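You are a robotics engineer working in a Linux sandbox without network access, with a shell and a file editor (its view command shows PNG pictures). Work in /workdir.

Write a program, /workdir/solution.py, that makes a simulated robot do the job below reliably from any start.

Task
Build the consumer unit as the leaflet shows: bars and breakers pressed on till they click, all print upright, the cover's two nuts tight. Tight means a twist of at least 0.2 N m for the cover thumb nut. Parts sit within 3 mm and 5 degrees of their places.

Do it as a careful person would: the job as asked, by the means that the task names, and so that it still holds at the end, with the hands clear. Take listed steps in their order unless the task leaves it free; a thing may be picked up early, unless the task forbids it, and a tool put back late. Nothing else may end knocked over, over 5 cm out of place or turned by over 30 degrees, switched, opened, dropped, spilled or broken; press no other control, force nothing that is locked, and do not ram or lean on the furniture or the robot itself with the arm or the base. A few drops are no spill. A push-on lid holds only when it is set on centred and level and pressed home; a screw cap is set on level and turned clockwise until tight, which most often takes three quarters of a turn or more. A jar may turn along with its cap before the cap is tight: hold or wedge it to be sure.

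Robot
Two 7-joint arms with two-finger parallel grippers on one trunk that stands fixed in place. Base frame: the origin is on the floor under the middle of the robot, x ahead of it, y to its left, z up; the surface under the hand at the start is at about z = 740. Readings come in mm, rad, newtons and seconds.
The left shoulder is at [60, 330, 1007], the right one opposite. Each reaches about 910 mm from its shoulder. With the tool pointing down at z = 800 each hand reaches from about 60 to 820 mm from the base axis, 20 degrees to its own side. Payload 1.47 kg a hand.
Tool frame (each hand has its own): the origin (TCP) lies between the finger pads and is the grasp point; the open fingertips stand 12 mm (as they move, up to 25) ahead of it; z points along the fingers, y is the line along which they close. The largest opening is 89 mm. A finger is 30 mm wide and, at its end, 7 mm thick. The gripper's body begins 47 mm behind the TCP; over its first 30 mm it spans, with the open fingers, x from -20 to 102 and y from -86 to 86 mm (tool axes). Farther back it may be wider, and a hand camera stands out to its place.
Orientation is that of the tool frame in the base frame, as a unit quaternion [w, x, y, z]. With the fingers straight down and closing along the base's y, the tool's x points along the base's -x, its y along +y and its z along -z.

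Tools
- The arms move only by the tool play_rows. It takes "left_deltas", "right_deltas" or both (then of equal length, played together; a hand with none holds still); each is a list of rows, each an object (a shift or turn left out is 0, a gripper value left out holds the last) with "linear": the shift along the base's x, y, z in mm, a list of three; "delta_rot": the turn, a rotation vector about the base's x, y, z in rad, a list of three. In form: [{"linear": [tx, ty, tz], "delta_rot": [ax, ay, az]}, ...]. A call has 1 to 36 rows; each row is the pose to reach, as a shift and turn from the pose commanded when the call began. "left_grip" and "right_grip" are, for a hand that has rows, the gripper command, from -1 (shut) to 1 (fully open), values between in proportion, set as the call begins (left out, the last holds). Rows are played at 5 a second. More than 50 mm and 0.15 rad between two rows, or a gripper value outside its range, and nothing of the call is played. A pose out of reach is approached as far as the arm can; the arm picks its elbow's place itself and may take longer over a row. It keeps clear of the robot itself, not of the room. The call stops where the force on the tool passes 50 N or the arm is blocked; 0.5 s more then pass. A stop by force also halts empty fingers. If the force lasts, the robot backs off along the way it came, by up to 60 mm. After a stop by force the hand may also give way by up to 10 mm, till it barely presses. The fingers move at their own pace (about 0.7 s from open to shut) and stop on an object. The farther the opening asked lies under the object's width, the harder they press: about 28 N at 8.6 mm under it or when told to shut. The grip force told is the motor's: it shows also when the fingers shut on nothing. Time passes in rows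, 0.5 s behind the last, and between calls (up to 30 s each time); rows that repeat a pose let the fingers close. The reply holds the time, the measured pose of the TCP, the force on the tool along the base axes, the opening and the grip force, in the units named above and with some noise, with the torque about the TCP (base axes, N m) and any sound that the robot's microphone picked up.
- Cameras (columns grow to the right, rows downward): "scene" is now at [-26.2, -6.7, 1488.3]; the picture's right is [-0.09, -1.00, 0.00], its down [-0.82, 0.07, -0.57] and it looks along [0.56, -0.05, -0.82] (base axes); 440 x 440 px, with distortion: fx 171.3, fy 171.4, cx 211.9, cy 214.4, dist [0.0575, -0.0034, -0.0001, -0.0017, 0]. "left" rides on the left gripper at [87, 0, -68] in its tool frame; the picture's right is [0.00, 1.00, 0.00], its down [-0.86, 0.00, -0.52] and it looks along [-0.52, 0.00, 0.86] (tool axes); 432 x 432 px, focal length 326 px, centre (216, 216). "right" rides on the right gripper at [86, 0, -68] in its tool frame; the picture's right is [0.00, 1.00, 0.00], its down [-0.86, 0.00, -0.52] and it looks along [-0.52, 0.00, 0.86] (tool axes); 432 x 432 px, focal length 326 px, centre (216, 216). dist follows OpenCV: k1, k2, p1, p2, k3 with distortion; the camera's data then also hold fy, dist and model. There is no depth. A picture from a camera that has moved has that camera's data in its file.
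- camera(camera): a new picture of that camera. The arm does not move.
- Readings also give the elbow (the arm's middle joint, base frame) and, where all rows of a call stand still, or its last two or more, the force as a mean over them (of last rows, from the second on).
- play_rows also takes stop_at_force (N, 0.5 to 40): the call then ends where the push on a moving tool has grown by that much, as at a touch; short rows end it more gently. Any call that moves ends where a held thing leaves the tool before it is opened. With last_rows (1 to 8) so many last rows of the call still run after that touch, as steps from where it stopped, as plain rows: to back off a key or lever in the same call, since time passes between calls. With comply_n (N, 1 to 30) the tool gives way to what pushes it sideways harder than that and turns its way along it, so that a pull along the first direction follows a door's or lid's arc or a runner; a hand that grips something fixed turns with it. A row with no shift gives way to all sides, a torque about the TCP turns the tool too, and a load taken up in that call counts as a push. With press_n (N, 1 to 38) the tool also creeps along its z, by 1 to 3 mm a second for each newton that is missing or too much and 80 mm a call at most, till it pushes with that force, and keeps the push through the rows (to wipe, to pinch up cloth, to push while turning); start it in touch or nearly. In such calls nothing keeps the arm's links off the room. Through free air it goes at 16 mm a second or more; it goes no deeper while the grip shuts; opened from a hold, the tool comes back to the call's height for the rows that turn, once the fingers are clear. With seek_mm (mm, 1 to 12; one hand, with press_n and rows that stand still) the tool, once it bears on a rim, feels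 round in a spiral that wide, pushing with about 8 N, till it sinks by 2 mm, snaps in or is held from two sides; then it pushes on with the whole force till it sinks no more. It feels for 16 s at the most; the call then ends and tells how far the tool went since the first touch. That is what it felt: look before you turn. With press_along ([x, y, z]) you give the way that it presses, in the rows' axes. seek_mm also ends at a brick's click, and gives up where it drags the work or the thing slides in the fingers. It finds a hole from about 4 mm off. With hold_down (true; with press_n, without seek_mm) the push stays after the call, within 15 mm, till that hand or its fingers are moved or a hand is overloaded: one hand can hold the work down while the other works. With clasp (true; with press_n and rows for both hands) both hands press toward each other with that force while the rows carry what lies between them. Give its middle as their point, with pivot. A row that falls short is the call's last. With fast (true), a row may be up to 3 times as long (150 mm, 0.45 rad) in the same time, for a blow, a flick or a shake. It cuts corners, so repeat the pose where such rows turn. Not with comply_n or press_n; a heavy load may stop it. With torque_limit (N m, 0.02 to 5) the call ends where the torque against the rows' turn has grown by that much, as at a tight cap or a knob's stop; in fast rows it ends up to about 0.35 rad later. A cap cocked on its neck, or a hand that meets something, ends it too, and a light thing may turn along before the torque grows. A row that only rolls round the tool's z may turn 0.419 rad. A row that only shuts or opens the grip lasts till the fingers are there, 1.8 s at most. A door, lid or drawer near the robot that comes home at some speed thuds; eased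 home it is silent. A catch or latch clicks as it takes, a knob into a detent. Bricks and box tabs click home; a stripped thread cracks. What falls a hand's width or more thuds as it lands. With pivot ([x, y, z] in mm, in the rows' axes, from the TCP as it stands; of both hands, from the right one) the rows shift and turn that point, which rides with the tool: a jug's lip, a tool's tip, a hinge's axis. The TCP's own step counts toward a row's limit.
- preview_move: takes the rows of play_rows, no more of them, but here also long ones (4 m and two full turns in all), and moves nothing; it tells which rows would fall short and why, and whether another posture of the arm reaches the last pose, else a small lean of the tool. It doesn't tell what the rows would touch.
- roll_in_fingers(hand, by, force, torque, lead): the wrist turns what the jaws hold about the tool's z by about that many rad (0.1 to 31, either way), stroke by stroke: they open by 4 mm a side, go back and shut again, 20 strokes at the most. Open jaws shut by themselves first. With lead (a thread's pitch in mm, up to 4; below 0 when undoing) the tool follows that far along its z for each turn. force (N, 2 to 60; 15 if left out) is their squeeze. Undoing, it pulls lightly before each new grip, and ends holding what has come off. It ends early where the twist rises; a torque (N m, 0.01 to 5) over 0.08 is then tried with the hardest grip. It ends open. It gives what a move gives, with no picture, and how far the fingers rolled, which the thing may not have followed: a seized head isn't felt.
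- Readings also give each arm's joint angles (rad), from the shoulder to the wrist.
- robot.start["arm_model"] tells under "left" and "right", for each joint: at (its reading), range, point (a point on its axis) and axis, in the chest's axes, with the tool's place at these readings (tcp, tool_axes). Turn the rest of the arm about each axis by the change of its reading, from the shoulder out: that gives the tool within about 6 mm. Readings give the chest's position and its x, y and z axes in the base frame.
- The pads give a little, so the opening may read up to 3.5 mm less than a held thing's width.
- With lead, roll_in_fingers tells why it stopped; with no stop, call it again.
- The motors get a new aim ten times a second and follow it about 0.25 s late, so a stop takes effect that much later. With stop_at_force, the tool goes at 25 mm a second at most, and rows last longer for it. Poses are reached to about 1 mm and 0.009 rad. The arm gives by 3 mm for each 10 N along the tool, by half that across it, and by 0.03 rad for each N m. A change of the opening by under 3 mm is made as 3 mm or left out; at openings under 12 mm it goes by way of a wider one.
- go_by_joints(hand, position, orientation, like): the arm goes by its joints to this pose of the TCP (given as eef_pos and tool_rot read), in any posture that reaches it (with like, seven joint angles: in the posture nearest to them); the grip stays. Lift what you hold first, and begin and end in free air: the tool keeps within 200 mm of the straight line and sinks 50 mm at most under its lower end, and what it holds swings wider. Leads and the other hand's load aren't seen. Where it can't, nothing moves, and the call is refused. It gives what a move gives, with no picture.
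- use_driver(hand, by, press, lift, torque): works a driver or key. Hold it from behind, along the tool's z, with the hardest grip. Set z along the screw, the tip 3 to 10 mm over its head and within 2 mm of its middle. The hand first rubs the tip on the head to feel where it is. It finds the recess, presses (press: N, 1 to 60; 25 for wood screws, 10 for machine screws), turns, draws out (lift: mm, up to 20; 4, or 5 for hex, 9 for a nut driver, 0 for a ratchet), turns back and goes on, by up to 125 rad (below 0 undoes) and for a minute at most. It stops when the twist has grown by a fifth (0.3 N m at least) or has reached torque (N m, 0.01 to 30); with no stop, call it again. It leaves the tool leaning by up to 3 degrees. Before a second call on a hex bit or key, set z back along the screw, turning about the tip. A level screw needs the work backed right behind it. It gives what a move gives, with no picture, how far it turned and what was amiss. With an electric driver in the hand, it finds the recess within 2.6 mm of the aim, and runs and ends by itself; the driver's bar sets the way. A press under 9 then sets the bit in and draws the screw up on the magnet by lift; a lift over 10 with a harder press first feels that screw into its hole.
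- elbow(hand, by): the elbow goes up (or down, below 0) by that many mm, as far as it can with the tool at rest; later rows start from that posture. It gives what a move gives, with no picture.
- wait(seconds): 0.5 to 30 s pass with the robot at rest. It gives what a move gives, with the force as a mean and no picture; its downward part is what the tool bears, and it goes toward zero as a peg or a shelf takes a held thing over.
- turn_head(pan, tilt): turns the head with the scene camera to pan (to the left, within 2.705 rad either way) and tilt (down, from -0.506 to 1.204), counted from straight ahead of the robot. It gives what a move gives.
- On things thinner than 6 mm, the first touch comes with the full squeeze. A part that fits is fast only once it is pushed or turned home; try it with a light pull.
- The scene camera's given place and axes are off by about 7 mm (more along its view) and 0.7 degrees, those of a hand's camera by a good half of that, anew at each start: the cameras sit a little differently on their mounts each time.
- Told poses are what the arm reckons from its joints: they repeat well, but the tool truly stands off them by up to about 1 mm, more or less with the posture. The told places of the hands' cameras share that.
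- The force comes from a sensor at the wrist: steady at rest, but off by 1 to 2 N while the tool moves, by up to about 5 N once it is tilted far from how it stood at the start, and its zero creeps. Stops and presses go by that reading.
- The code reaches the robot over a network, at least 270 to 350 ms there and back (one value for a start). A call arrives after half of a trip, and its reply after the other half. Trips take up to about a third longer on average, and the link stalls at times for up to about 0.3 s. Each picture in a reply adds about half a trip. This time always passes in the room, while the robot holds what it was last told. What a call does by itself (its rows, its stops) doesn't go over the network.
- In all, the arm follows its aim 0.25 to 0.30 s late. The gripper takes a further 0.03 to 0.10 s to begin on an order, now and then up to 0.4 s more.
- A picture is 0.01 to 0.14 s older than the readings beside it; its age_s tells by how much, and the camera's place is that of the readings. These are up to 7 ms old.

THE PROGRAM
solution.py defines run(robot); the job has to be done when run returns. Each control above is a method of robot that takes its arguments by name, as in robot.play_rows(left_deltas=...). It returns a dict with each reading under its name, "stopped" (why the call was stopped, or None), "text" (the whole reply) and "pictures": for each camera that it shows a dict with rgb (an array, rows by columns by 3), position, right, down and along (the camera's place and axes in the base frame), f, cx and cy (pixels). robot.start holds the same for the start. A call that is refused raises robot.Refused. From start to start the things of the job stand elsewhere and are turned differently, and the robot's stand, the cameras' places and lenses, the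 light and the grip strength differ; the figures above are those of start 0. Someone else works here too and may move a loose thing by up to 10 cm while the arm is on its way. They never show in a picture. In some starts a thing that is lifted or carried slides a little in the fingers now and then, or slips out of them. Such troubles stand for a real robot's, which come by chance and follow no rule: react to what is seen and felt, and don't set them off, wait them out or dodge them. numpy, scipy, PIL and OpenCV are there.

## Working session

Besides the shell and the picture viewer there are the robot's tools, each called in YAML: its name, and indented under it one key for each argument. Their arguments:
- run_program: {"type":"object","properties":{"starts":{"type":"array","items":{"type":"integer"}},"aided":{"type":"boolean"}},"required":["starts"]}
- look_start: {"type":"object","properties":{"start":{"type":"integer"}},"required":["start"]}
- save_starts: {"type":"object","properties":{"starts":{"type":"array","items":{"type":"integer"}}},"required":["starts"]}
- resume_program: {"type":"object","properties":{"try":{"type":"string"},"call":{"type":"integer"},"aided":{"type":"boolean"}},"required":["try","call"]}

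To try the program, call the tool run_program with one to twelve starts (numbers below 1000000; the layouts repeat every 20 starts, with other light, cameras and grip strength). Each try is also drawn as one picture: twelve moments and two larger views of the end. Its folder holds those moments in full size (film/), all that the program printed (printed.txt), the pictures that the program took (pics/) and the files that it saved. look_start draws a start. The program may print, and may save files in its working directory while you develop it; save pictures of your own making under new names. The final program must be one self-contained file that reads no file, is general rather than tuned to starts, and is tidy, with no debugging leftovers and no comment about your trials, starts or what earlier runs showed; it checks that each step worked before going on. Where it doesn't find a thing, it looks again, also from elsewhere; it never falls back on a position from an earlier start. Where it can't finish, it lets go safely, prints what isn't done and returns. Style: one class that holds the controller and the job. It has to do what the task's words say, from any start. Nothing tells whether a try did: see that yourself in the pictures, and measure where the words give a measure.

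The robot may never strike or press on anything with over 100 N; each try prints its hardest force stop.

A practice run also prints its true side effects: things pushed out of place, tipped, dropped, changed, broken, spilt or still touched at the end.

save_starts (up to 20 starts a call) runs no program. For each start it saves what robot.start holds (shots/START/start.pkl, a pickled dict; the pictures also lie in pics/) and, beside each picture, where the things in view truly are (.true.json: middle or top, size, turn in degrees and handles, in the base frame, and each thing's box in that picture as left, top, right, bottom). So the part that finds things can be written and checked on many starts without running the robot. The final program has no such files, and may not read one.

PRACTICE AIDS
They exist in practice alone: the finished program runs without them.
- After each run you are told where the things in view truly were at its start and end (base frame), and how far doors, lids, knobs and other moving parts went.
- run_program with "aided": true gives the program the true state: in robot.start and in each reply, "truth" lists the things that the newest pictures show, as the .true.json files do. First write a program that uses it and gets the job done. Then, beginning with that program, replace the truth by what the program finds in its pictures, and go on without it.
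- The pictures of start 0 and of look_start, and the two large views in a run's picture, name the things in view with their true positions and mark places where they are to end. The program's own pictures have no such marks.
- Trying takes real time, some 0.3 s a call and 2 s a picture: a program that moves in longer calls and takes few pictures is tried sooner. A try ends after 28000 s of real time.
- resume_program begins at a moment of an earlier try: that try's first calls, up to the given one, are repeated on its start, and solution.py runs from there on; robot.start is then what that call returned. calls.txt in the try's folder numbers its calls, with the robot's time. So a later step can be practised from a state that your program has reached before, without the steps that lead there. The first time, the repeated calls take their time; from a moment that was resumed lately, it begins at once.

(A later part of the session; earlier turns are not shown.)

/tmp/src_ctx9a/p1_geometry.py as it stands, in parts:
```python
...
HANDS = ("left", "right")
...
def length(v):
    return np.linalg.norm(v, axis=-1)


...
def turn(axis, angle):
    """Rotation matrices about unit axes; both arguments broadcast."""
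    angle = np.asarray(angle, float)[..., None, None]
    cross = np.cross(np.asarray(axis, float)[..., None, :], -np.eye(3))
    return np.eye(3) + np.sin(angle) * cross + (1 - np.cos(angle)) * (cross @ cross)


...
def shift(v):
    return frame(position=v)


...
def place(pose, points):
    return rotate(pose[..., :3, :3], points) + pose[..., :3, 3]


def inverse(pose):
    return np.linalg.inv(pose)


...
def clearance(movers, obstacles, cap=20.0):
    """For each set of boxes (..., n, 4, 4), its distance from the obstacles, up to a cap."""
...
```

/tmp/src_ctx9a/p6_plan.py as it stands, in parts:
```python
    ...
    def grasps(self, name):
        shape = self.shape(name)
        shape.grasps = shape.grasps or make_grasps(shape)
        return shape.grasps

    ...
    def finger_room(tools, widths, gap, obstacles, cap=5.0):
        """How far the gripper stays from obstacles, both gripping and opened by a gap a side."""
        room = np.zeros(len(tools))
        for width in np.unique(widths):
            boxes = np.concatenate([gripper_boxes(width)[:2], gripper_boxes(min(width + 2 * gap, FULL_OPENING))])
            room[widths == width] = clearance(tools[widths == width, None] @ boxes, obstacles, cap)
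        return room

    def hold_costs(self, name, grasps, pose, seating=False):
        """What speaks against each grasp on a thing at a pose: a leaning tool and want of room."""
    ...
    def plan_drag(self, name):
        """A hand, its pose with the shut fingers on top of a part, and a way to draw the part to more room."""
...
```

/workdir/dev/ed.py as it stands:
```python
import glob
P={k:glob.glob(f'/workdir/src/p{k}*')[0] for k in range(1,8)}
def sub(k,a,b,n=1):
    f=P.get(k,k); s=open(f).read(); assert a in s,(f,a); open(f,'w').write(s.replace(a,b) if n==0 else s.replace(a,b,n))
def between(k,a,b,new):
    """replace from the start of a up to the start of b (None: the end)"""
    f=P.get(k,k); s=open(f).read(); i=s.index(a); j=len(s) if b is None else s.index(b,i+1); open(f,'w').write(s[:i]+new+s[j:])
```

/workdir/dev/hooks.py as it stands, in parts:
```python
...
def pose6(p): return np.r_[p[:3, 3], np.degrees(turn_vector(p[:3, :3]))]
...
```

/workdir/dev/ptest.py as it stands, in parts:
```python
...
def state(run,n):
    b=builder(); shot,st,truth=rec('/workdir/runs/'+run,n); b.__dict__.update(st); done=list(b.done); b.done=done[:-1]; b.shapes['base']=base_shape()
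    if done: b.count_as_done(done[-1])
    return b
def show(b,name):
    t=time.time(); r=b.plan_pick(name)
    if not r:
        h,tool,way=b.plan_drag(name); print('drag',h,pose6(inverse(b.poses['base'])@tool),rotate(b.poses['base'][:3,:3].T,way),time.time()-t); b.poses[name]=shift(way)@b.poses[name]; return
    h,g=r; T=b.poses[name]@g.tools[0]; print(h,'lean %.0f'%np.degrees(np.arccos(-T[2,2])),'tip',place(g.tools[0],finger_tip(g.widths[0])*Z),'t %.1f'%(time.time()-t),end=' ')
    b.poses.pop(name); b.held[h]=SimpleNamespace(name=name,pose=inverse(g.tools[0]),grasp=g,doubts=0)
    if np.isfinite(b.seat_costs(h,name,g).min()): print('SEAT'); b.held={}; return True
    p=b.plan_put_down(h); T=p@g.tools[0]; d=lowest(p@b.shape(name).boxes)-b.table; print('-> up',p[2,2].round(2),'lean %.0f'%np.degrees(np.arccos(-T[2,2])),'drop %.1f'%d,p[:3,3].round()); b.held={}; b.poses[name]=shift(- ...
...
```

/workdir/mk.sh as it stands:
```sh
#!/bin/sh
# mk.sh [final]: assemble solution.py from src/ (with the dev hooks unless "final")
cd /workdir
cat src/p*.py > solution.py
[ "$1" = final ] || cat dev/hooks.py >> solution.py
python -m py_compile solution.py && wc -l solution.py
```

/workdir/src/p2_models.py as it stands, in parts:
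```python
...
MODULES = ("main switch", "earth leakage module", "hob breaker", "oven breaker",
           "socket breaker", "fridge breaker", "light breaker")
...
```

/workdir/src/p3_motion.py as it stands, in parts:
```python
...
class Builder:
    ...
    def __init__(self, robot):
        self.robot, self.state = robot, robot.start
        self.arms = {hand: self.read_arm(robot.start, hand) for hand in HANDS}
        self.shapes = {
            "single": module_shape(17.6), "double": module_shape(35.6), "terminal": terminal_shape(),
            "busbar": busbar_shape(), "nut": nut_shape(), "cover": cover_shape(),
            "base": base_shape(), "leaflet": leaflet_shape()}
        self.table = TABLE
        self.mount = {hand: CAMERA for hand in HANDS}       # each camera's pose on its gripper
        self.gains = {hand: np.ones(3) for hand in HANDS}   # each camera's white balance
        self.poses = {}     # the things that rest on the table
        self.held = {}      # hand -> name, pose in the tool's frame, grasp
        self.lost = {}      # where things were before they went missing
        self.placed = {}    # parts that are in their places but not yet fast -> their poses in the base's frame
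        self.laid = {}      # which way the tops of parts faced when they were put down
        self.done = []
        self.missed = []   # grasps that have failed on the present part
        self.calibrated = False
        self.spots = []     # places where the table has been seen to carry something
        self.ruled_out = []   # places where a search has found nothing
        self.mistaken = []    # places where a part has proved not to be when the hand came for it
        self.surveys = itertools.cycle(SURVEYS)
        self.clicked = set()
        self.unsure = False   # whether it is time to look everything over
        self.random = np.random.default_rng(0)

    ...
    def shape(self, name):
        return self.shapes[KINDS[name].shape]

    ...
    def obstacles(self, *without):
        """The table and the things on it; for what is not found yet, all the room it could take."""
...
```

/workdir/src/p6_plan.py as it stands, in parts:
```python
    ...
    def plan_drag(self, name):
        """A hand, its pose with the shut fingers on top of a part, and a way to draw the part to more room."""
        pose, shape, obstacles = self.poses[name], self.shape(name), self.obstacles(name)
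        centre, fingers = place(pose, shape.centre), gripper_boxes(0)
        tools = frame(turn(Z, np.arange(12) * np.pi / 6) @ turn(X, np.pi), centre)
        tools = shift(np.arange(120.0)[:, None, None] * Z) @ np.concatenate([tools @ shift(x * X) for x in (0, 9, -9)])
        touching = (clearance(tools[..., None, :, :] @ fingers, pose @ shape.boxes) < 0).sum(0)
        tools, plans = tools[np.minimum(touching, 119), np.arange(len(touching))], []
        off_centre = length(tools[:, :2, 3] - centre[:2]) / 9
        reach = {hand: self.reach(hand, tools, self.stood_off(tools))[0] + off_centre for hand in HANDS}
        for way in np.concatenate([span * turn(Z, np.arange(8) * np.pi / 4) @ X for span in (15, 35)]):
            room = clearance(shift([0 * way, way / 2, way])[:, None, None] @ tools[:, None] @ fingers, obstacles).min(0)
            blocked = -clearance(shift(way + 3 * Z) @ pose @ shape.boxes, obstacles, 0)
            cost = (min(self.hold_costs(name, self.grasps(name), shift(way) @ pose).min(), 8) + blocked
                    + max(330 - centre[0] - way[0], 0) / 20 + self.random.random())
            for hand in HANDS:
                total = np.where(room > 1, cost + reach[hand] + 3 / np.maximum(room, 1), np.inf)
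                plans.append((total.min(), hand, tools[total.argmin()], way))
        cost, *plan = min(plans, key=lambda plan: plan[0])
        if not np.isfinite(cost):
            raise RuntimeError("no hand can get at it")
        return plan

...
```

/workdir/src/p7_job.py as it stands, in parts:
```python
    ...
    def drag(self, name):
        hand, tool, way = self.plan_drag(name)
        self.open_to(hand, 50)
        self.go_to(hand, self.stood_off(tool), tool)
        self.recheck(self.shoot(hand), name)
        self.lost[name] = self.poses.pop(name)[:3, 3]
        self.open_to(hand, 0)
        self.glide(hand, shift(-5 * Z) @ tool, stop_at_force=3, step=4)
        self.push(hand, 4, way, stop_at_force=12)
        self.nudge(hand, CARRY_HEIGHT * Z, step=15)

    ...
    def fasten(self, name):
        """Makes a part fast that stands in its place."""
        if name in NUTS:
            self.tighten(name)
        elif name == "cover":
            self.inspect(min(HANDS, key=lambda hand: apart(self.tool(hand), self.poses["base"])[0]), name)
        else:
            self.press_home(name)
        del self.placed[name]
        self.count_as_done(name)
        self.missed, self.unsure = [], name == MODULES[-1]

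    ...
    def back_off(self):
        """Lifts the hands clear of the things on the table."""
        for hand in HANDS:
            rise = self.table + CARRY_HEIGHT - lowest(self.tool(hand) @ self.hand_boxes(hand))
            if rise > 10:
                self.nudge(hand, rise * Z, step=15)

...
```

```bash
cd /workdir && grep -n "TROUBLE\|tumbled\|plan\|-- drag" runs/031_start170/log.txt | cut -c1-160 | sed -n 1,40p; grep -n -A14 -- "-- drag" runs/031_start170/log.txt | sed -n 1,50p | cut -c1-230
```

```text
46:    plan left w 12.000 lean 0.000 tip [ 0.  0. 10.] cpu 1.058
52:TROUBLE advance the busbar is no longer where it was
69:    plan left w 12.000 lean 0.000 tip [ 0.  0. 10.] cpu 0.776
122:    plan right w 80.000 lean 0.000 tip [0.  0.  1.5] cpu 1.584
158:TROUBLE CHAOS drop earth bar u 0.81 at [ 62.  72. 135.]
161:TROUBLE advance it slipped out of the fingers
178:    tumbled earth bar cpu 15.411 [ 529.55 -180.32  749.31   66.06   74.88   74.7 ]
180:    plan NONE
181: -- drag earth bar
211:    tumbled earth bar cpu 16.565 [ 528.37 -181.04  749.36  -74.55   63.9   -61.99]
213:    plan NONE
214: -- drag earth bar
241:    tumbled earth bar cpu 14.747 [ 528.56 -180.61  748.12   64.19   73.95   79.39]
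243:    plan NONE
244: -- drag earth bar
274:    tumbled earth bar cpu 15.351 [ 528.03 -180.78  749.2   -75.21   62.04  -60.97]
276:    plan NONE
277: -- drag earth bar
308:    tumbled earth bar cpu 16.751 [ 527.88 -180.51  749.    -74.64   61.89  -60.96]
310:    plan NONE
311: -- drag earth bar
341:    tumbled earth bar cpu 15.727 [ 527.78 -180.29  749.04   63.83   76.8    77.33]
343:    plan NONE
344: -- drag earth bar
374:    tumbled earth bar cpu 16.736 [ 527.93 -180.02  748.55  -74.12   61.4   -60.96]
376:    plan NONE
377: -- drag earth bar
408:    tumbled earth bar cpu 15.478 [ 527.9  -180.28  749.     64.66   77.62   76.88]
410:    plan NONE
411: -- drag earth bar
441:    tumbled earth bar cpu 15.577 [ 527.65 -180.2   747.24   64.52   77.26   77.15]
443:    plan NONE
444: -- drag earth bar
473:    tumbled earth bar cpu 12.966 [ 527.69 -180.22  749.86   64.98   78.21   76.28]
475:    plan NONE
476: -- drag earth bar
502:    tumbled earth bar cpu 15.643 [ 527.89 -180.35  749.15  -74.85   61.09  -61.48]
504:    plan NONE
505: -- drag earth bar
531:    tumbled earth bar cpu 17.537 [ 527.47 -179.67  749.17  -75.17   61.71  -61.2 ]
181: -- drag earth bar
182-  #161 t322 l play 1x [0. 0. 0.] [0. 0. 0.] left_grip=0.12 -> [360.1, 469.6, 1039.8] F [-0.53, 0.1, -0.38] T [-0.03, -0.07, 0.01] w 50.000  
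183-  #162 t326 r go_b  -> [359.8, -470.2, 1039.5] F [0.0, 0.1, -0.2] T [-0.02, 0.0, 0.0] w 88.800 [-0.476, -0.506, 0.033, 2.306, 0.014, 1.342, 0.049] 
184-  #163 t328 l go_b  -> [591.6, 225.1, 1017.6] F [-0.3, 0.4, -0.1] T [-0.08, -0.05, 0.02] w 50.000 [0.171, 0.223, 0.024, 1.616, 0.002, 1.307, 0.443] 
185-  #164 t330 l go_b  -> [530.9, -177.7, 858.7] F [-0.3, 0.3, -0.3] T [-0.05, -0.04, 0.02] w 50.000 [0.819, 0.932, 0.01, 0.958, -0.007, 1.25, 0.829] 
186-  #166 shot left
187-    measure base 1 score 0.836 share 0.613 moved [ 0.52 -0.66  0.   -0.   -0.   -0.05]
188-    measure earth bar 1 score 0.814 share 0.155 moved [-0.33 -0.5  -0.71 -0.45 -0.14 -1.21]
189-  #167 t334 l play 1x [0. 0. 0.] [0. 0. 0.] left_grip=-1.0 -> [531.4, -178.9, 857.9] F [-0.34, 0.24, -0.25] T [-0.07, -0.04, 0.02] w 0.000  
190-  #168 t340 l play 21x [ -0.3  -0.  -80.7] [-0.    -0.    -0.004] stop_at_force=3 -> [530.6, -178.6, 781.6] F [-0.7, 0.6, 0.7] T [-0.09, -0.12, 0.02] w 0.000  stopped in row 21 (left hand): the force on the tool changed by as 
191-  #169 t342 l play 36x [-35.   0.   0.] [0. 0. 0.] press_n=4 press_along=[ 0  0 -1] stop_at_force=12 -> [524.7, -179.2, 781.5] F [-1.3, 0.7, 1.6] T [-0.07, -0.03, 0.0] w 0.000  stopped in row 9 (left hand): the force on the to
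192-  #170 t345 l play 7x [ 0.  0. 92.] [0. 0. 0.]  -> [525.2, -178.7, 873.4] F [-0.1, 0.0, -0.2] T [-0.01, -0.01, 0.02] w 0.000  
193-== search @170 []
194- -- look_for earth bar
195-  #171 t346 r play 1x [0. 0. 0.] [0. 0. 0.] right_grip=1.0 -> [360.2, -470.1, 1039.5] F [0.14, 0.08, -0.11] T [-0.02, 0.01, 0.0] w 88.800  
--
214: -- drag earth bar
215-  #184 t389 r play 1x [0. 0. 0.] [0. 0. 0.] right_grip=0.12 -> [529.3, -62.1, 949.3] F [1.43, 5.52, 2.28] T [-0.27, 0.14, -0.14] w 50.000  
216-  #185 t392 r go_b  -> [538.6, -179.4, 857.9] F [0.2, 0.0, 0.1] T [-0.01, 0.03, 0.0] w 50.000 [0.257, 0.243, 0.051, 2.07, -0.014, 0.833, 1.888] 
217-  #187 shot right
218-    measure base 1 score 0.856 share 0.545 moved [-0.12  0.25  0.09 -0.    0.    0.07]
219-    measure leaflet 1 score 0.086 share 0.117 moved [-0.02  3.95  0.    0.    0.    0.11]
220-    measure earth bar 1 score 0.763 share 0.820 moved [ 2.   -1.8  -0.07 -3.24 -0.66  4.49]
221-  #188 t396 r play 1x [0. 0. 0.] [0. 0. 0.] right_grip=-1.0 -> [538.9, -179.4, 858.0] F [-0.01, -0.05, 0.22] T [0.02, -0.01, 0.0] w 0.000  
222-  #189 t401 r play 21x [  0.   0. -81.] [-0.    -0.003  0.001] stop_at_force=3 -> [538.6, -179.4, 781.8] F [0.0, 0.0, 0.0] T [-0.01, 0.0, 0.01] w 0.000  stopped in row 21 (right hand): the force on the tool changed by as much 
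223-  #190 t404 r play 36x [-35.   0.   0.] [0. 0. 0.] press_n=4 press_along=[ 0  0 -1] stop_at_force=12 -> [528.3, -180.0, 781.9] F [-4.0, -0.3, 11.9] T [-0.14, 0.03, -0.02] w 0.000  stopped in row 11 (right hand): the force on t
224-  #191 t406 r play 7x [ 0.  0. 92.] [0. 0. 0.]  -> [528.6, -180.4, 873.6] F [-0.2, -0.3, 0.0] T [0.03, -0.03, -0.01] w 0.000  
225-== search @191 []
226- -- look_for earth bar
227-  #192 t408 r play 1x [0. 0. 0.] [0. 0. 0.] right_grip=1.0 -> [529.1, -180.3, 873.7] F [-0.07, -0.22, 0.2] T [0.03, -0.01, 0.0] w 88.800  
228-  #193 t410 r go_b  -> [500.1, -239.5, 972.0] F [0.0, 1.4, 0.9] T [-0.2, 0.07, -0.09] w 88.800 [0.185, -0.302, 0.058, 2.466, -0.199, 0.618, 1.208] 
--
244: -- drag earth bar
245-  #203 t447 l play 1x [0. 0. 0.] [0. 0. 0.] left_grip=0.12 -> [359.8, 470.1, 1039.2] F [-0.45, -0.05, -0.13] T [-0.02, -0.11, 0.02] w 49.700  
246-  #204 t450 r go_b  -> [360.1, -469.9, 1039.5] F [0.2, -0.4, 0.5] T [0.05, 0.02, 0.0] w 88.800 [-0.229, -0.513, -0.164, 2.304, -0.082, 1.347, 0.145] 
247-  #205 t453 l go_b  -> [595.2, 224.4, 1023.0] F [-0.1, -0.1, -0.2] T [0.01, -0.03, 0.01] w 49.700 [0.265, 0.227, -0.049, 1.6, -0.056, 1.311, 0.485] 
248-  #206 t455 l go_b  -> [538.2, -176.8, 856.9] F [-0.9, 0.5, -0.9] T [-0.07, -0.14, 0.03] w 49.700 [0.798, 0.965, 0.035, 0.906, -0.03, 1.272, 0.822] 
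249-  #208 shot left
250-    measure base 1 score 0.824 share 0.613 moved [ 0.08 -0.47 -0.04  0.   -0.   -0.14]
251-    measure earth bar 1 score 0.879 share 0.155 moved [-0.07  1.02 -0.16 -0.36 -0.34 -2.3 ]
252-  #209 t459 l play 1x [0. 0. 0.] [0. 0. 0.] left_grip=-1.0 -> [539.4, -178.5, 857.8] F [-0.22, 0.14, 0.06] T [-0.11, -0.06, 0.02] w 0.000  
253-  #210 t464 l play 21x [ -0.3  -0.2 -81.2] [0.004 0.002 0.004] stop_at_force=3 -> [538.5, -179.1, 781.8] F [0.0, -0.2, 0.1] T [0.02, -0.02, 0.01] w 0.000  stopped in row 21 (left hand): the force on the tool changed by as much
254-  #211 t472 l play 36x [-35.   0.   0.] [0. 0. 0.] press_n=4 press_along=[ 0  0 -1] stop_at_force=12 -> [504.1, -179.6, 767.5] F [-1.97, 1.77, 4.38] T [-0.02, -0.13, 0.03] w 0.000  
255-  #212 t474 l play 7x [ 0.  0. 92.] [0. 0. 0.]  -> [503.8, -178.8, 856.5] F [-0.8, -0.1, -1.2] T [0.02, -0.11, 0.02] w 0.000  
256-== search @212 []
257- -- look_for earth bar
258-  #213 t476 r play 1x [0. 0. 0.] [0. 0. 0.] right_grip=1.0 -> [359.8, -470.0, 1039.4] F [-0.17, -0.45, 0.04] T [0.07, -0.03, 0.0] w 88.800  
--
277: -- drag earth bar
278-  #226 t520 l play 1x [0. 0. 0.] [0. 0. 0.] left_grip=0.12 -> [359.9, 469.5, 1038.9] F [0.0, 0.03, -0.38] T [-0.03, 0.0, 0.02] w 50.000  
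```

```bash
cd /workdir/dev && cat > /tmp/t170.py <<'E'
import sys; sys.path.insert(0,'/workdir/dev')
from ptest import *
b=state('031_start170',166); name='earth bar'; B=b.poses['base']; p0=b.poses[name]
print(pose6(B),pose6(inverse(B)@p0), place(inverse(B)@p0,b.shape(name).centre), (inverse(B)@p0)[:3,:3].round(2))
for dx in (0,-15,-35,-50,-65):
  for dy in (0,-2):
    p=shift(B[:3,:3]@(dx,dy,0))@p0; c=b.hold_costs(name,b.grasps(name),p); i=c.argmin()
    print(dx,dy,c.min(),b.grasps(name).widths[i],-clearance(shift(3*Z)@p@b.shape(name).boxes,b.obstacles(name),0))
g=b.grasps(name); T=p0@g.tools; lean=1+T[:,2,2]
for dx in (0,-35,-65):
  T=shift(B[:3,:3]@(dx,0,0))@p0@g.tools
  for w in np.unique(g.widths):
    m=(g.widths==w)&(lean<0.55)
    if m.any():
        r=b.finger_room(T[m],g.widths[m],2.5,b.obstacles(name)); print(dx,w,m.sum(),r.max(), np.degrees(np.arccos(-T[m][r.argmax(),2,2])))
E
python /tmp/t170.py
```

```text
[ 452.98 -121.73  739.7     0.     -0.    -83.28] [  67.15   69.18    9.61    0.49 -127.21 -126.41] [67.02 79.86  9.54] [[-1.    0.   -0.01]
 [-0.01  0.01  1.  ]
 [ 0.    1.   -0.01]]
0 0 inf 14.0 -0.0
0 -2 inf 14.0 0.9193007460018512
-15 0 inf 14.0 -0.0
-15 -2 inf 14.0 1.5429287950588635
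-35 0 inf 14.0 -0.0
-35 -2 inf 14.0 1.3435442944061187
-50 0 inf 14.0 -0.0
-50 -2 inf 14.0 1.5429287950588741
-65 0 0.42549851040952236 80.0 -0.0
-65 -2 0.42549851040952236 80.0 1.3880117484882142
0 27.0 464 -3.7773131566908287 0.43757657733598826
0 80.0 160 -2.9014774342494007 0.43757657733598826
-35 27.0 464 -3.6443166319552667 14.756995901753143
-35 80.0 160 -1.3305657443054066 15.362925480688872
-65 27.0 464 -3.6507932346963274 15.251492943673139
-65 80.0 160 5.0 0.43757657733598826
```

```bash
cd /workdir/dev && python - <<'E'
from ed import *
between(6,"        for way in np.concatenate([span * turn","            for hand in HANDS:\n                total","""        compass = turn(Z, np.arange(8) * np.pi / 4) @ self.poses["base"][:3, 0]
        for way in np.concatenate([span * compass for span in (15, 35, 65)]):
            path = shift(np.linspace(0 * way, way, 5))[:, None]
            room = clearance(path[:, None] @ tools[:, None] @ fingers, obstacles).min(0)
            blocked = -clearance(shift(3 * Z) @ path[1:] @ pose @ shape.boxes, obstacles, 0).min()
            tried = sum(length(centre + way - goal) < 12 for goal in self.drawn_to)
            cost = (min(self.hold_costs(name, self.grasps(name), shift(way) @ pose).min(), 8) + blocked + 3 * tried
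                    + max(330 - centre[0] - way[0], 0) / 20 + length(way) / 60 + self.random.random())
""")
sub(7,"""        hand, tool, way = self.plan_drag(name)
""","""        hand, tool, way = self.plan_drag(name)
        self.drawn_to.append(place(self.poses[name], self.shape(name).centre) + way)
""")
sub(7,"self.missed, self.unsure = [], name == MODULES[-1]","self.missed, self.drawn_to, self.unsure = [], [], name == MODULES[-1]")
sub(3,"""        self.missed = []   # grasps that have failed on the present part
""","""        self.missed = []    # grasps that have failed on the present part
        self.drawn_to = []  # places toward which the present part has been drawn
""")
sub(7,"""                break
        return troubles[-1] if troubles else "it never came to its place\"""","""                return troubles[-1]
        return "no attempt has brought it to its place\"""")
E
cat > /tmp/t170.py <<'E'
import sys; sys.path.insert(0,'/workdir/dev')
from ptest import *
b=state('031_start170',166); name='earth bar'
for _ in range(4):
    if show(b,name): break
E
python /tmp/t170.py; python bb.py 165 171; grep -l -- "-- drag" ../runs/0*/log.txt
```

```text
drag left [ 65.96  70.93  42.54 134.52 119.6   -0.  ] [-65.  -0.  -0.] 1.304591178894043
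left lean 0 tip [0.  0.  1.5] t 0.8 -> up 0.0 lean 0 drop 0.0 [589. -60. 747.]
left lean 0 tip [0.  0.  1.5] t 0.9 -> up 0.0 lean 0 drop 0.0 [589. -60. 747.]
left lean 0 tip [0.  0.  1.5] t 0.9 -> up 0.0 lean 0 drop 0.0 [589. -60. 747.]
165 [91, 94, 98] truth [ -0. -43.   9.] 90 cpu 21.7
   err 0.1 tilt 90.0 [  0.09 -29.81   8.63  90.32  -0.13  -0.35]
drag right [  0.03 -40.91  40.56 179.87  -6.77   0.  ] [-10.61 -10.61   0.  ] 1.0784406661987305
left lean 0 tip [-42.57   0.    13.5 ] t 1.3 -> up 0.0 lean 0 drop 0.0 [379. -90. 746.]
left lean 0 tip [-42.57   0.    13.5 ] t 1.1 -> up 0.0 lean 0 drop 0.0 [379. -90. 746.]
left lean 0 tip [-42.57   0.    13.5 ] t 1.1 -> up 0.0 lean 0 drop 0.0 [379. -90. 746.]
171 [88, 91, 94] truth [ -2. -78.   9.] 90 cpu 20.8
   err 2.7 tilt 82.0 [  -2.12  -67.46    8.18    0.54  117.47 -135.49]
drag left [  -2.09  -78.44   42.75 -178.69  -21.65   -0.  ] [24.75 24.75  0.  ] 1.124849557876587
right lean 8 tip [42.57  0.   13.5 ] t 1.3 -> up 0.0 lean 0 drop 0.0 [458. 218. 746.]
left lean 0 tip [-42.57   0.    13.5 ] t 1.4 -> up 0.0 lean 0 drop 0.0 [458. 218. 746.]
left lean 0 tip [-42.57   0.    13.5 ] t 1.4 -> up 0.0 lean 0 drop 0.0 [458. 218. 746.]
../runs/021_start63/log.txt
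../runs/025_start83/log.txt
../runs/028_start122/log.txt
../runs/028_start128/log.txt
../runs/029_start144/log.txt
../runs/031_start163/log.txt
../runs/031_start167/log.txt
../runs/031_start170/log.txt
```

```bash
cd /workdir && cp dev/hooks3_chaos.txt dev/hooks3.py && ./mk.sh
```

```text
2113 solution.py
```

run_program:
  starts: [163,164,165,166,170,171]
  aided: true

```text
start 163: the program ran to its end; ended at 3609 s after 1868 calls; force stops 2, the hardest at 62 N; side effects: none; picture: runs/032_start163/film.png
truly, at the start (base frame, mm): consumer unit base middle [515.0, -100.0, 776.0], turned -90.0 degrees; consumer unit cover middle [432.0, -394.0, 750.0], turned -177.0 degrees; neutral terminal bar middle [317.0, -172.0, 747.0], turned 60.0 degrees; earth terminal bar middle [306.0, 31.0, 747.0], turned 100.0 degrees; insulated busbar middle [383.0, -77.0, 746.0], turned 92.0 degrees; main switch module middle [521.0, 89.0, 758.0], turned -55.0 degrees; earth leakage module middle [418.0, 236.0, 758.0], turned -91.0 degrees; hob breaker module middle [450.0, 381.0, 749.0], turned 149.0 degrees; oven breaker module middle [627.0, 125.0, 749.0], turned 135.0 degrees; socket breaker module middle [391.0, 155.0, 749.0], turned -106.0 degrees; fridge breaker module middle [539.0, 252.0, 749.0], turned -15.0 degrees; light breaker module middle [343.0, 376.0, 749.0], turned -141.0 degrees; cover thumb nut middle [616.0, -407.0, 748.0], turned -32.0 degrees; cover thumb nut middle [666.0, -112.0, 748.0], turned 50.0 degrees; leaflet middle [823.0, -117.0, 873.0], turned -97.0 degrees
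truly, at the end (base frame, mm): consumer unit base middle [515.0, -101.0, 776.0], turned -91.0 degrees; consumer unit cover middle [515.0, -101.0, 804.0], turned -91.0 degrees; main switch module middle [507.0, -164.0, 782.0], turned -90.0 degrees; earth leakage module middle [507.0, -129.0, 782.0], turned -90.0 degrees; hob breaker module middle [508.0, -101.0, 782.0], turned -91.0 degrees; oven breaker module middle [508.0, -83.0, 782.0], turned -91.0 degrees; socket breaker module middle [508.0, -65.0, 783.0], turned -91.0 degrees; fridge breaker module middle [508.0, -47.0, 783.0], turned -91.0 degrees; light breaker module middle [508.0, -29.0, 783.0], turned -91.0 degrees; cover thumb nut middle [516.0, 0.0, 805.0], turned -12.0 degrees; cover thumb nut middle [514.0, -202.0, 805.0], turned 100.0 degrees
The first nut is tight at 0.36 N m.
The second nut is tight at 0.32 N m.

start 164: the program ran to its end; ended at 2984 s after 1487 calls; force stops 2, the hardest at 52 N; side effects: none; picture: runs/032_start164/film.png
truly, at the start (base frame, mm): consumer unit base middle [452.0, -6.0, 776.0], turned -87.0 degrees; consumer unit cover middle [366.0, -365.0, 750.0], turned 27.0 degrees; neutral terminal bar middle [483.0, -178.0, 747.0], turned 161.0 degrees; earth terminal bar middle [250.0, 93.0, 747.0], turned -53.0 degrees; insulated busbar middle [323.0, 45.0, 753.0], turned -89.0 degrees; main switch module middle [272.0, 221.0, 758.0], turned 128.0 degrees; earth leakage module middle [613.0, -62.0, 758.0], turned 155.0 degrees; hob breaker module middle [433.0, 405.0, 749.0], turned -59.0 degrees; oven breaker module middle [613.0, 317.0, 749.0], turned 31.0 degrees; socket breaker module middle [387.0, 228.0, 749.0], turned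 162.0 degrees; fridge breaker module middle [317.0, 501.0, 749.0], turned 177.0 degrees; light breaker module middle [317.0, 376.0, 749.0], turned 96.0 degrees; cover thumb nut middle [312.0, -181.0, 748.0], turned 93.0 degrees; cover thumb nut middle [597.0, -273.0, 748.0], turned 162.0 degrees; leaflet middle [782.0, -37.0, 873.0], turned -91.0 degrees
truly, at the end (base frame, mm): consumer unit base middle [453.0, -6.0, 776.0], turned -87.0 degrees; consumer unit cover middle [453.0, -6.0, 804.0], turned -87.0 degrees; main switch module middle [448.0, -70.0, 782.0], turned -87.0 degrees; earth leakage module middle [446.0, -34.0, 783.0], turned -87.0 degrees; hob breaker module middle [445.0, -6.0, 782.0], turned -87.0 degrees; oven breaker module middle [444.0, 12.0, 782.0], turned -87.0 degrees; socket breaker module middle [443.0, 30.0, 782.0], turned -87.0 degrees; fridge breaker module middle [442.0, 48.0, 783.0], turned -87.0 degrees; light breaker module middle [441.0, 66.0, 783.0], turned -87.0 degrees; cover thumb nut middle [458.0, -107.0, 805.0], turned -75.0 degrees; cover thumb nut middle [447.0, 95.0, 805.0], turned -124.0 degrees
The first nut is tight at 0.34 N m.
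The second nut is tight at 0.33 N m.

start 165: the program ran to its end; ended at 1769 s after 645 calls; force stops 0; side effects: none; picture: runs/032_start165/film.png
truly, at the start (base frame, mm): consumer unit base middle [556.0, -68.0, 776.0], turned -86.0 degrees; consumer unit cover middle [478.0, -458.0, 750.0], turned -8.0 degrees; neutral terminal bar middle [376.0, 94.0, 747.0], turned 75.0 degrees; earth terminal bar middle [396.0, -261.0, 747.0], turned -165.0 degrees; insulated busbar middle [382.0, -45.0, 753.0], turned -103.0 degrees; main switch module middle [475.0, 130.0, 758.0], turned -19.0 degrees; earth leakage module middle [713.0, 124.0, 758.0], turned -179.0 degrees; hob breaker module middle [408.0, 429.0, 749.0], turned 7.0 degrees; oven breaker module middle [340.0, 242.0, 749.0], turned -178.0 degrees; socket breaker module middle [638.0, 240.0, 749.0], turned -129.0 degrees; fridge breaker module middle [492.0, 281.0, 749.0], turned -173.0 degrees; light breaker module middle [612.0, 126.0, 749.0], turned -78.0 degrees; cover thumb nut middle [539.0, -282.0, 748.0], turned -135.0 degrees; cover thumb nut middle [700.0, -283.0, 748.0], turned -1.0 degrees
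truly, at the end (base frame, mm): consumer unit base middle [556.0, -68.0, 776.0], turned -86.0 degrees; consumer unit cover middle [478.0, -458.0, 750.0], turned -8.0 degrees; neutral terminal bar middle [376.0, 94.0, 747.0], turned 75.0 degrees; earth terminal bar middle [396.0, -261.0, 747.0], turned -165.0 degrees; insulated busbar middle [514.0, -71.0, 749.0], turned -86.0 degrees; main switch module middle [475.0, 130.0, 758.0], turned -19.0 degrees; earth leakage module middle [713.0, 124.0, 758.0], turned -179.0 degrees; hob breaker module middle [408.0, 429.0, 749.0], turned 7.0 degrees; oven breaker module middle [340.0, 242.0, 749.0], turned -178.0 degrees; socket breaker module middle [638.0, 240.0, 749.0], turned -129.0 degrees; fridge breaker module middle [492.0, 281.0, 749.0], turned -173.0 degrees; light breaker module middle [612.0, 126.0, 749.0], turned -78.0 degrees; cover thumb nut middle [539.0, -282.0, 748.0], turned -135.0 degrees; cover thumb nut middle [700.0, -283.0, 748.0], turned -1.0 degrees
Stopped at the busbar: no attempt has brought it to its place. Not done: busbar, earth bar, neutral bar, main switch, earth leakage module, hob breaker, oven breaker, socket breaker, fridge breaker, light breaker, cover, first nut, second nut.

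start 166: the program ran to its end; ended at 2138 s after 1078 calls; force stops 0; side effects: none; picture: runs/032_start166/film.png
truly, at the start (base frame, mm): consumer unit base middle [500.0, -24.0, 776.0], turned -87.0 degrees; consumer unit cover middle [502.0, -381.0, 750.0], turned -1.0 degrees; neutral terminal bar middle [350.0, -77.0, 747.0], turned 87.0 degrees; earth terminal bar middle [342.0, 77.0, 747.0], turned 62.0 degrees; insulated busbar middle [301.0, -163.0, 746.0], turned -87.0 degrees; main switch module middle [593.0, 196.0, 758.0], turned 69.0 degrees; earth leakage module middle [310.0, 229.0, 758.0], turned -32.0 degrees; hob breaker module middle [480.0, 264.0, 749.0], turned 180.0 degrees; oven breaker module middle [582.0, 336.0, 775.0], turned 57.0 degrees; socket breaker module middle [444.0, 422.0, 749.0], turned 98.0 degrees; fridge breaker module middle [450.0, 149.0, 749.0], turned 94.0 degrees; light breaker module middle [646.0, -93.0, 749.0], turned 178.0 degrees; cover thumb nut middle [703.0, -276.0, 748.0], turned -118.0 degrees; cover thumb nut middle [559.0, -235.0, 748.0], turned 131.0 degrees; leaflet middle [819.0, 3.0, 873.0], turned -95.0 degrees
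truly, at the end (base frame, mm): consumer unit base middle [500.0, -25.0, 776.0], turned -87.0 degrees; consumer unit cover middle [500.0, -25.0, 804.0], turned -86.0 degrees; main switch module middle [496.0, -87.0, 783.0], turned -87.0 degrees; earth leakage module middle [493.0, -52.0, 782.0], turned -87.0 degrees; hob breaker module middle [492.0, -25.0, 783.0], turned -87.0 degrees; oven breaker module middle [491.0, -7.0, 783.0], turned -87.0 degrees; socket breaker module middle [490.0, 11.0, 782.0], turned -87.0 degrees; fridge breaker module middle [489.0, 29.0, 783.0], turned -87.0 degrees; light breaker module middle [488.0, 47.0, 783.0], turned -87.0 degrees; cover thumb nut middle [506.0, -126.0, 805.0], turned -106.0 degrees; cover thumb nut middle [494.0, 76.0, 805.0], turned 121.0 degrees
The first nut is tight at 0.34 N m.
The second nut is tight at 0.37 N m.

start 170: the program ran to its end; ended at 3274 s after 1668 calls; force stops 1, the hardest at 50 N; side effects: none; picture: runs/032_start170/film.png
truly, at the start (base frame, mm): consumer unit base middle [453.0, -122.0, 776.0], turned -83.0 degrees; consumer unit cover middle [406.0, -458.0, 750.0], turned -63.0 degrees; neutral terminal bar middle [473.0, 70.0, 747.0], turned -111.0 degrees; earth terminal bar middle [266.0, 93.0, 747.0], turned -66.0 degrees; insulated busbar middle [292.0, -158.0, 753.0], turned -92.0 degrees; main switch module middle [469.0, 228.0, 758.0], turned -150.0 degrees; earth leakage module middle [568.0, 75.0, 758.0], turned 163.0 degrees; hob breaker module middle [223.0, 208.0, 749.0], turned -178.0 degrees; oven breaker module middle [375.0, 87.0, 749.0], turned 135.0 degrees; socket breaker module middle [326.0, 245.0, 775.0], turned -154.0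 degrees; fridge breaker module middle [338.0, 354.0, 749.0], turned -67.0 degrees; light breaker module middle [614.0, 191.0, 749.0], turned 16.0 degrees; cover thumb nut middle [579.0, -309.0, 748.0], turned 6.0 degrees; cover thumb nut middle [714.0, -417.0, 748.0], turned 55.0 degrees; leaflet middle [786.0, -105.0, 873.0], turned -98.0 degrees
truly, at the end (base frame, mm): consumer unit base middle [453.0, -122.0, 776.0], turned -83.0 degrees; consumer unit cover middle [453.0, -122.0, 804.0], turned -83.0 degrees; main switch module middle [452.0, -186.0, 783.0], turned -83.0 degrees; earth leakage module middle [448.0, -151.0, 782.0], turned -83.0 degrees; hob breaker module middle [445.0, -123.0, 783.0], turned -83.0 degrees; oven breaker module middle [444.0, -105.0, 782.0], turned -83.0 degrees; socket breaker module middle [441.0, -88.0, 783.0], turned -83.0 degrees; fridge breaker module middle [439.0, -70.0, 782.0], turned -83.0 degrees; light breaker module middle [437.0, -52.0, 783.0], turned -83.0 degrees; cover thumb nut middle [418.0, 202.0, 748.0], turned 89.0 degrees; cover thumb nut middle [465.0, -223.0, 805.0], turned -166.0 degrees
The first nut is tight at 0.36 N m.
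Stopped at the second nut: it has to be taken in another way. Not done: second nut.

start 171: the program ran to its end; ended at 2109 s after 697 calls; force stops 0; side effects: none; picture: runs/032_start171/film.png
truly, at the start (base frame, mm): consumer unit base middle [552.0, -165.0, 776.0], turned -74.0 degrees; consumer unit cover middle [433.0, -463.0, 750.0], turned 80.0 degrees; neutral terminal bar middle [292.0, -191.0, 747.0], turned -105.0 degrees; earth terminal bar middle [319.0, -93.0, 753.0], turned -85.0 degrees; insulated busbar middle [352.0, -162.0, 753.0], turned -89.0 degrees; main switch module middle [354.0, 124.0, 758.0], turned 24.0 degrees; earth leakage module middle [547.0, 286.0, 758.0], turned 73.0 degrees; hob breaker module middle [521.0, 59.0, 749.0], turned 128.0 degrees; oven breaker module middle [333.0, -9.0, 749.0], turned 75.0 degrees; socket breaker module middle [282.0, 94.0, 749.0], turned -160.0 degrees; fridge breaker module middle [327.0, 332.0, 749.0], turned -163.0 degrees; light breaker module middle [665.0, 92.0, 749.0], turned -7.0 degrees; cover thumb nut middle [632.0, -357.0, 748.0], turned -154.0 degrees; cover thumb nut middle [363.0, -294.0, 748.0], turned -154.0 degrees; leaflet middle [823.0, -217.0, 873.0], turned -86.0 degrees
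truly, at the end (base frame, mm): consumer unit base middle [552.0, -165.0, 776.0], turned -74.0 degrees; consumer unit cover middle [433.0, -463.0, 750.0], turned 80.0 degrees; neutral terminal bar middle [292.0, -191.0, 747.0], turned -105.0 degrees; earth terminal bar middle [319.0, -93.0, 753.0], turned -85.0 degrees; insulated busbar middle [473.0, -175.0, 749.0], turned -74.0 degrees; main switch module middle [354.0, 124.0, 758.0], turned 24.0 degrees; earth leakage module middle [547.0, 286.0, 758.0], turned 73.0 degrees; hob breaker module middle [521.0, 59.0, 749.0], turned 128.0 degrees; oven breaker module middle [333.0, -9.0, 749.0], turned 75.0 degrees; socket breaker module middle [282.0, 94.0, 749.0], turned -160.0 degrees; fridge breaker module middle [327.0, 332.0, 749.0], turned -163.0 degrees; light breaker module middle [665.0, 92.0, 749.0], turned -7.0 degrees; cover thumb nut middle [632.0, -357.0, 748.0], turned -154.0 degrees; cover thumb nut middle [363.0, -294.0, 748.0], turned -154.0 degrees
Stopped at the busbar: no attempt has brought it to its place. Not done: busbar, earth bar, neutral bar, main switch, earth leakage module, hob breaker, oven breaker, socket breaker, fridge breaker, light breaker, cover, first nut, second nut.
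```

```bash
cd /workdir; grep -n "TROUBLE\|tumbled\|plan \|-- drag\|^==" runs/032_start170/log.txt | tail -60 | cut -c1-170
```

```text
1575:== search @1320 []
1589:== pick @1331 second nut []
1590:    plan left w 26.400 lean 60.000 tip [-5.    0.    2.09] cpu 0.810
1595:TROUBLE advance it has to be taken in another way
1597:== look_over @1336 []
1619:== pick @1362 second nut []
1620:    plan left w 26.400 lean 19.639 tip [-8.66  0.    5.75] cpu 0.553
1633:== pass_on @1374 left ['second nut']
1639:== search @1378 []
1654:    tumbled second nut cpu 6.968 [489.1   63.52 752.04  31.61 -87.23  44.74]
1655:== pick @1389 second nut []
1656:    plan right w 26.400 lean 30.792 tip [ 0.    0.   10.75] cpu 0.531
1662:TROUBLE advance it has to be taken in another way
1664:== pick @1394 second nut []
1665:    plan right w 26.400 lean 15.945 tip [ 0.   0.  14.5] cpu 0.459
1680:== pass_on @1407 right ['second nut']
1686:== search @1411 []
1701:    tumbled second nut cpu 7.345 [392.16 125.3  753.11  51.99 -84.28  15.68]
1702:== pick @1422 second nut []
1703:    plan right w 26.400 lean 38.609 tip [ 0.    0.   10.75] cpu 0.587
1717:== pass_on @1435 right ['second nut']
1747:TROUBLE advance it does not go down to its place
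1749:== pass_on @1459 right ['second nut']
1755:TROUBLE advance it has slid too far in the fingers
1757:== pass_on @1463 right ['second nut']
1765:== search @1469 []
1781:    tumbled second nut cpu 8.045 [485.27  66.56 752.06  60.16 -78.54  78.19]
1782:== look_over @1481 []
1804:== pick @1507 second nut []
1805:    plan right w 26.400 lean 15.032 tip [ 0.   0.  14.5] cpu 0.618
1820:== pass_on @1520 right ['second nut']
1826:== search @1524 []
1841:    tumbled second nut cpu 7.072 [393.94 126.63 750.95  86.18 -33.06 -47.  ]
1842:== pick @1535 second nut []
1843:    plan right w 26.400 lean 59.295 tip [0.   8.66 2.  ] cpu 0.604
1857:== pass_on @1548 right ['second nut']
1861:TROUBLE advance it slipped out of the fingers
1862:== search @1550 []
1877:== pick @1562 second nut []
1878:    plan left w 26.400 lean 60.000 tip [ 0.   -5.    2.09] cpu 0.778
1883:TROUBLE advance it has to be taken in another way
1885:== pick @1567 second nut []
1886:    plan left w 26.400 lean 56.188 tip [0.   5.   2.09] cpu 0.764
1893:TROUBLE advance it has to be taken in another way
1895:== look_over @1574 []
1919:== pick @1601 second nut []
1920:    plan left w 26.400 lean 21.438 tip [0.   8.66 5.75] cpu 0.587
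1931:TROUBLE advance it slipped out of the fingers
1932:== search @1611 []
1945:== pick @1621 second nut []
1946:    plan left w 26.400 lean 60.000 tip [-5.    0.    2.09] cpu 0.779
1951:TROUBLE advance it has to be taken in another way
1953:== pick @1626 second nut []
1954:    plan right w 26.400 lean 8.259 tip [10.   -0.   10.75] cpu 0.581
1961:TROUBLE advance it has to be taken in another way
1963:== look_over @1633 []
1987:== pick @1661 second nut []
1988:    plan left w 26.400 lean 40.136 tip [-5.    0.    2.09] cpu 0.524
1993:TROUBLE advance it has to be taken in another way
1995:== withdraw @1666 []
```

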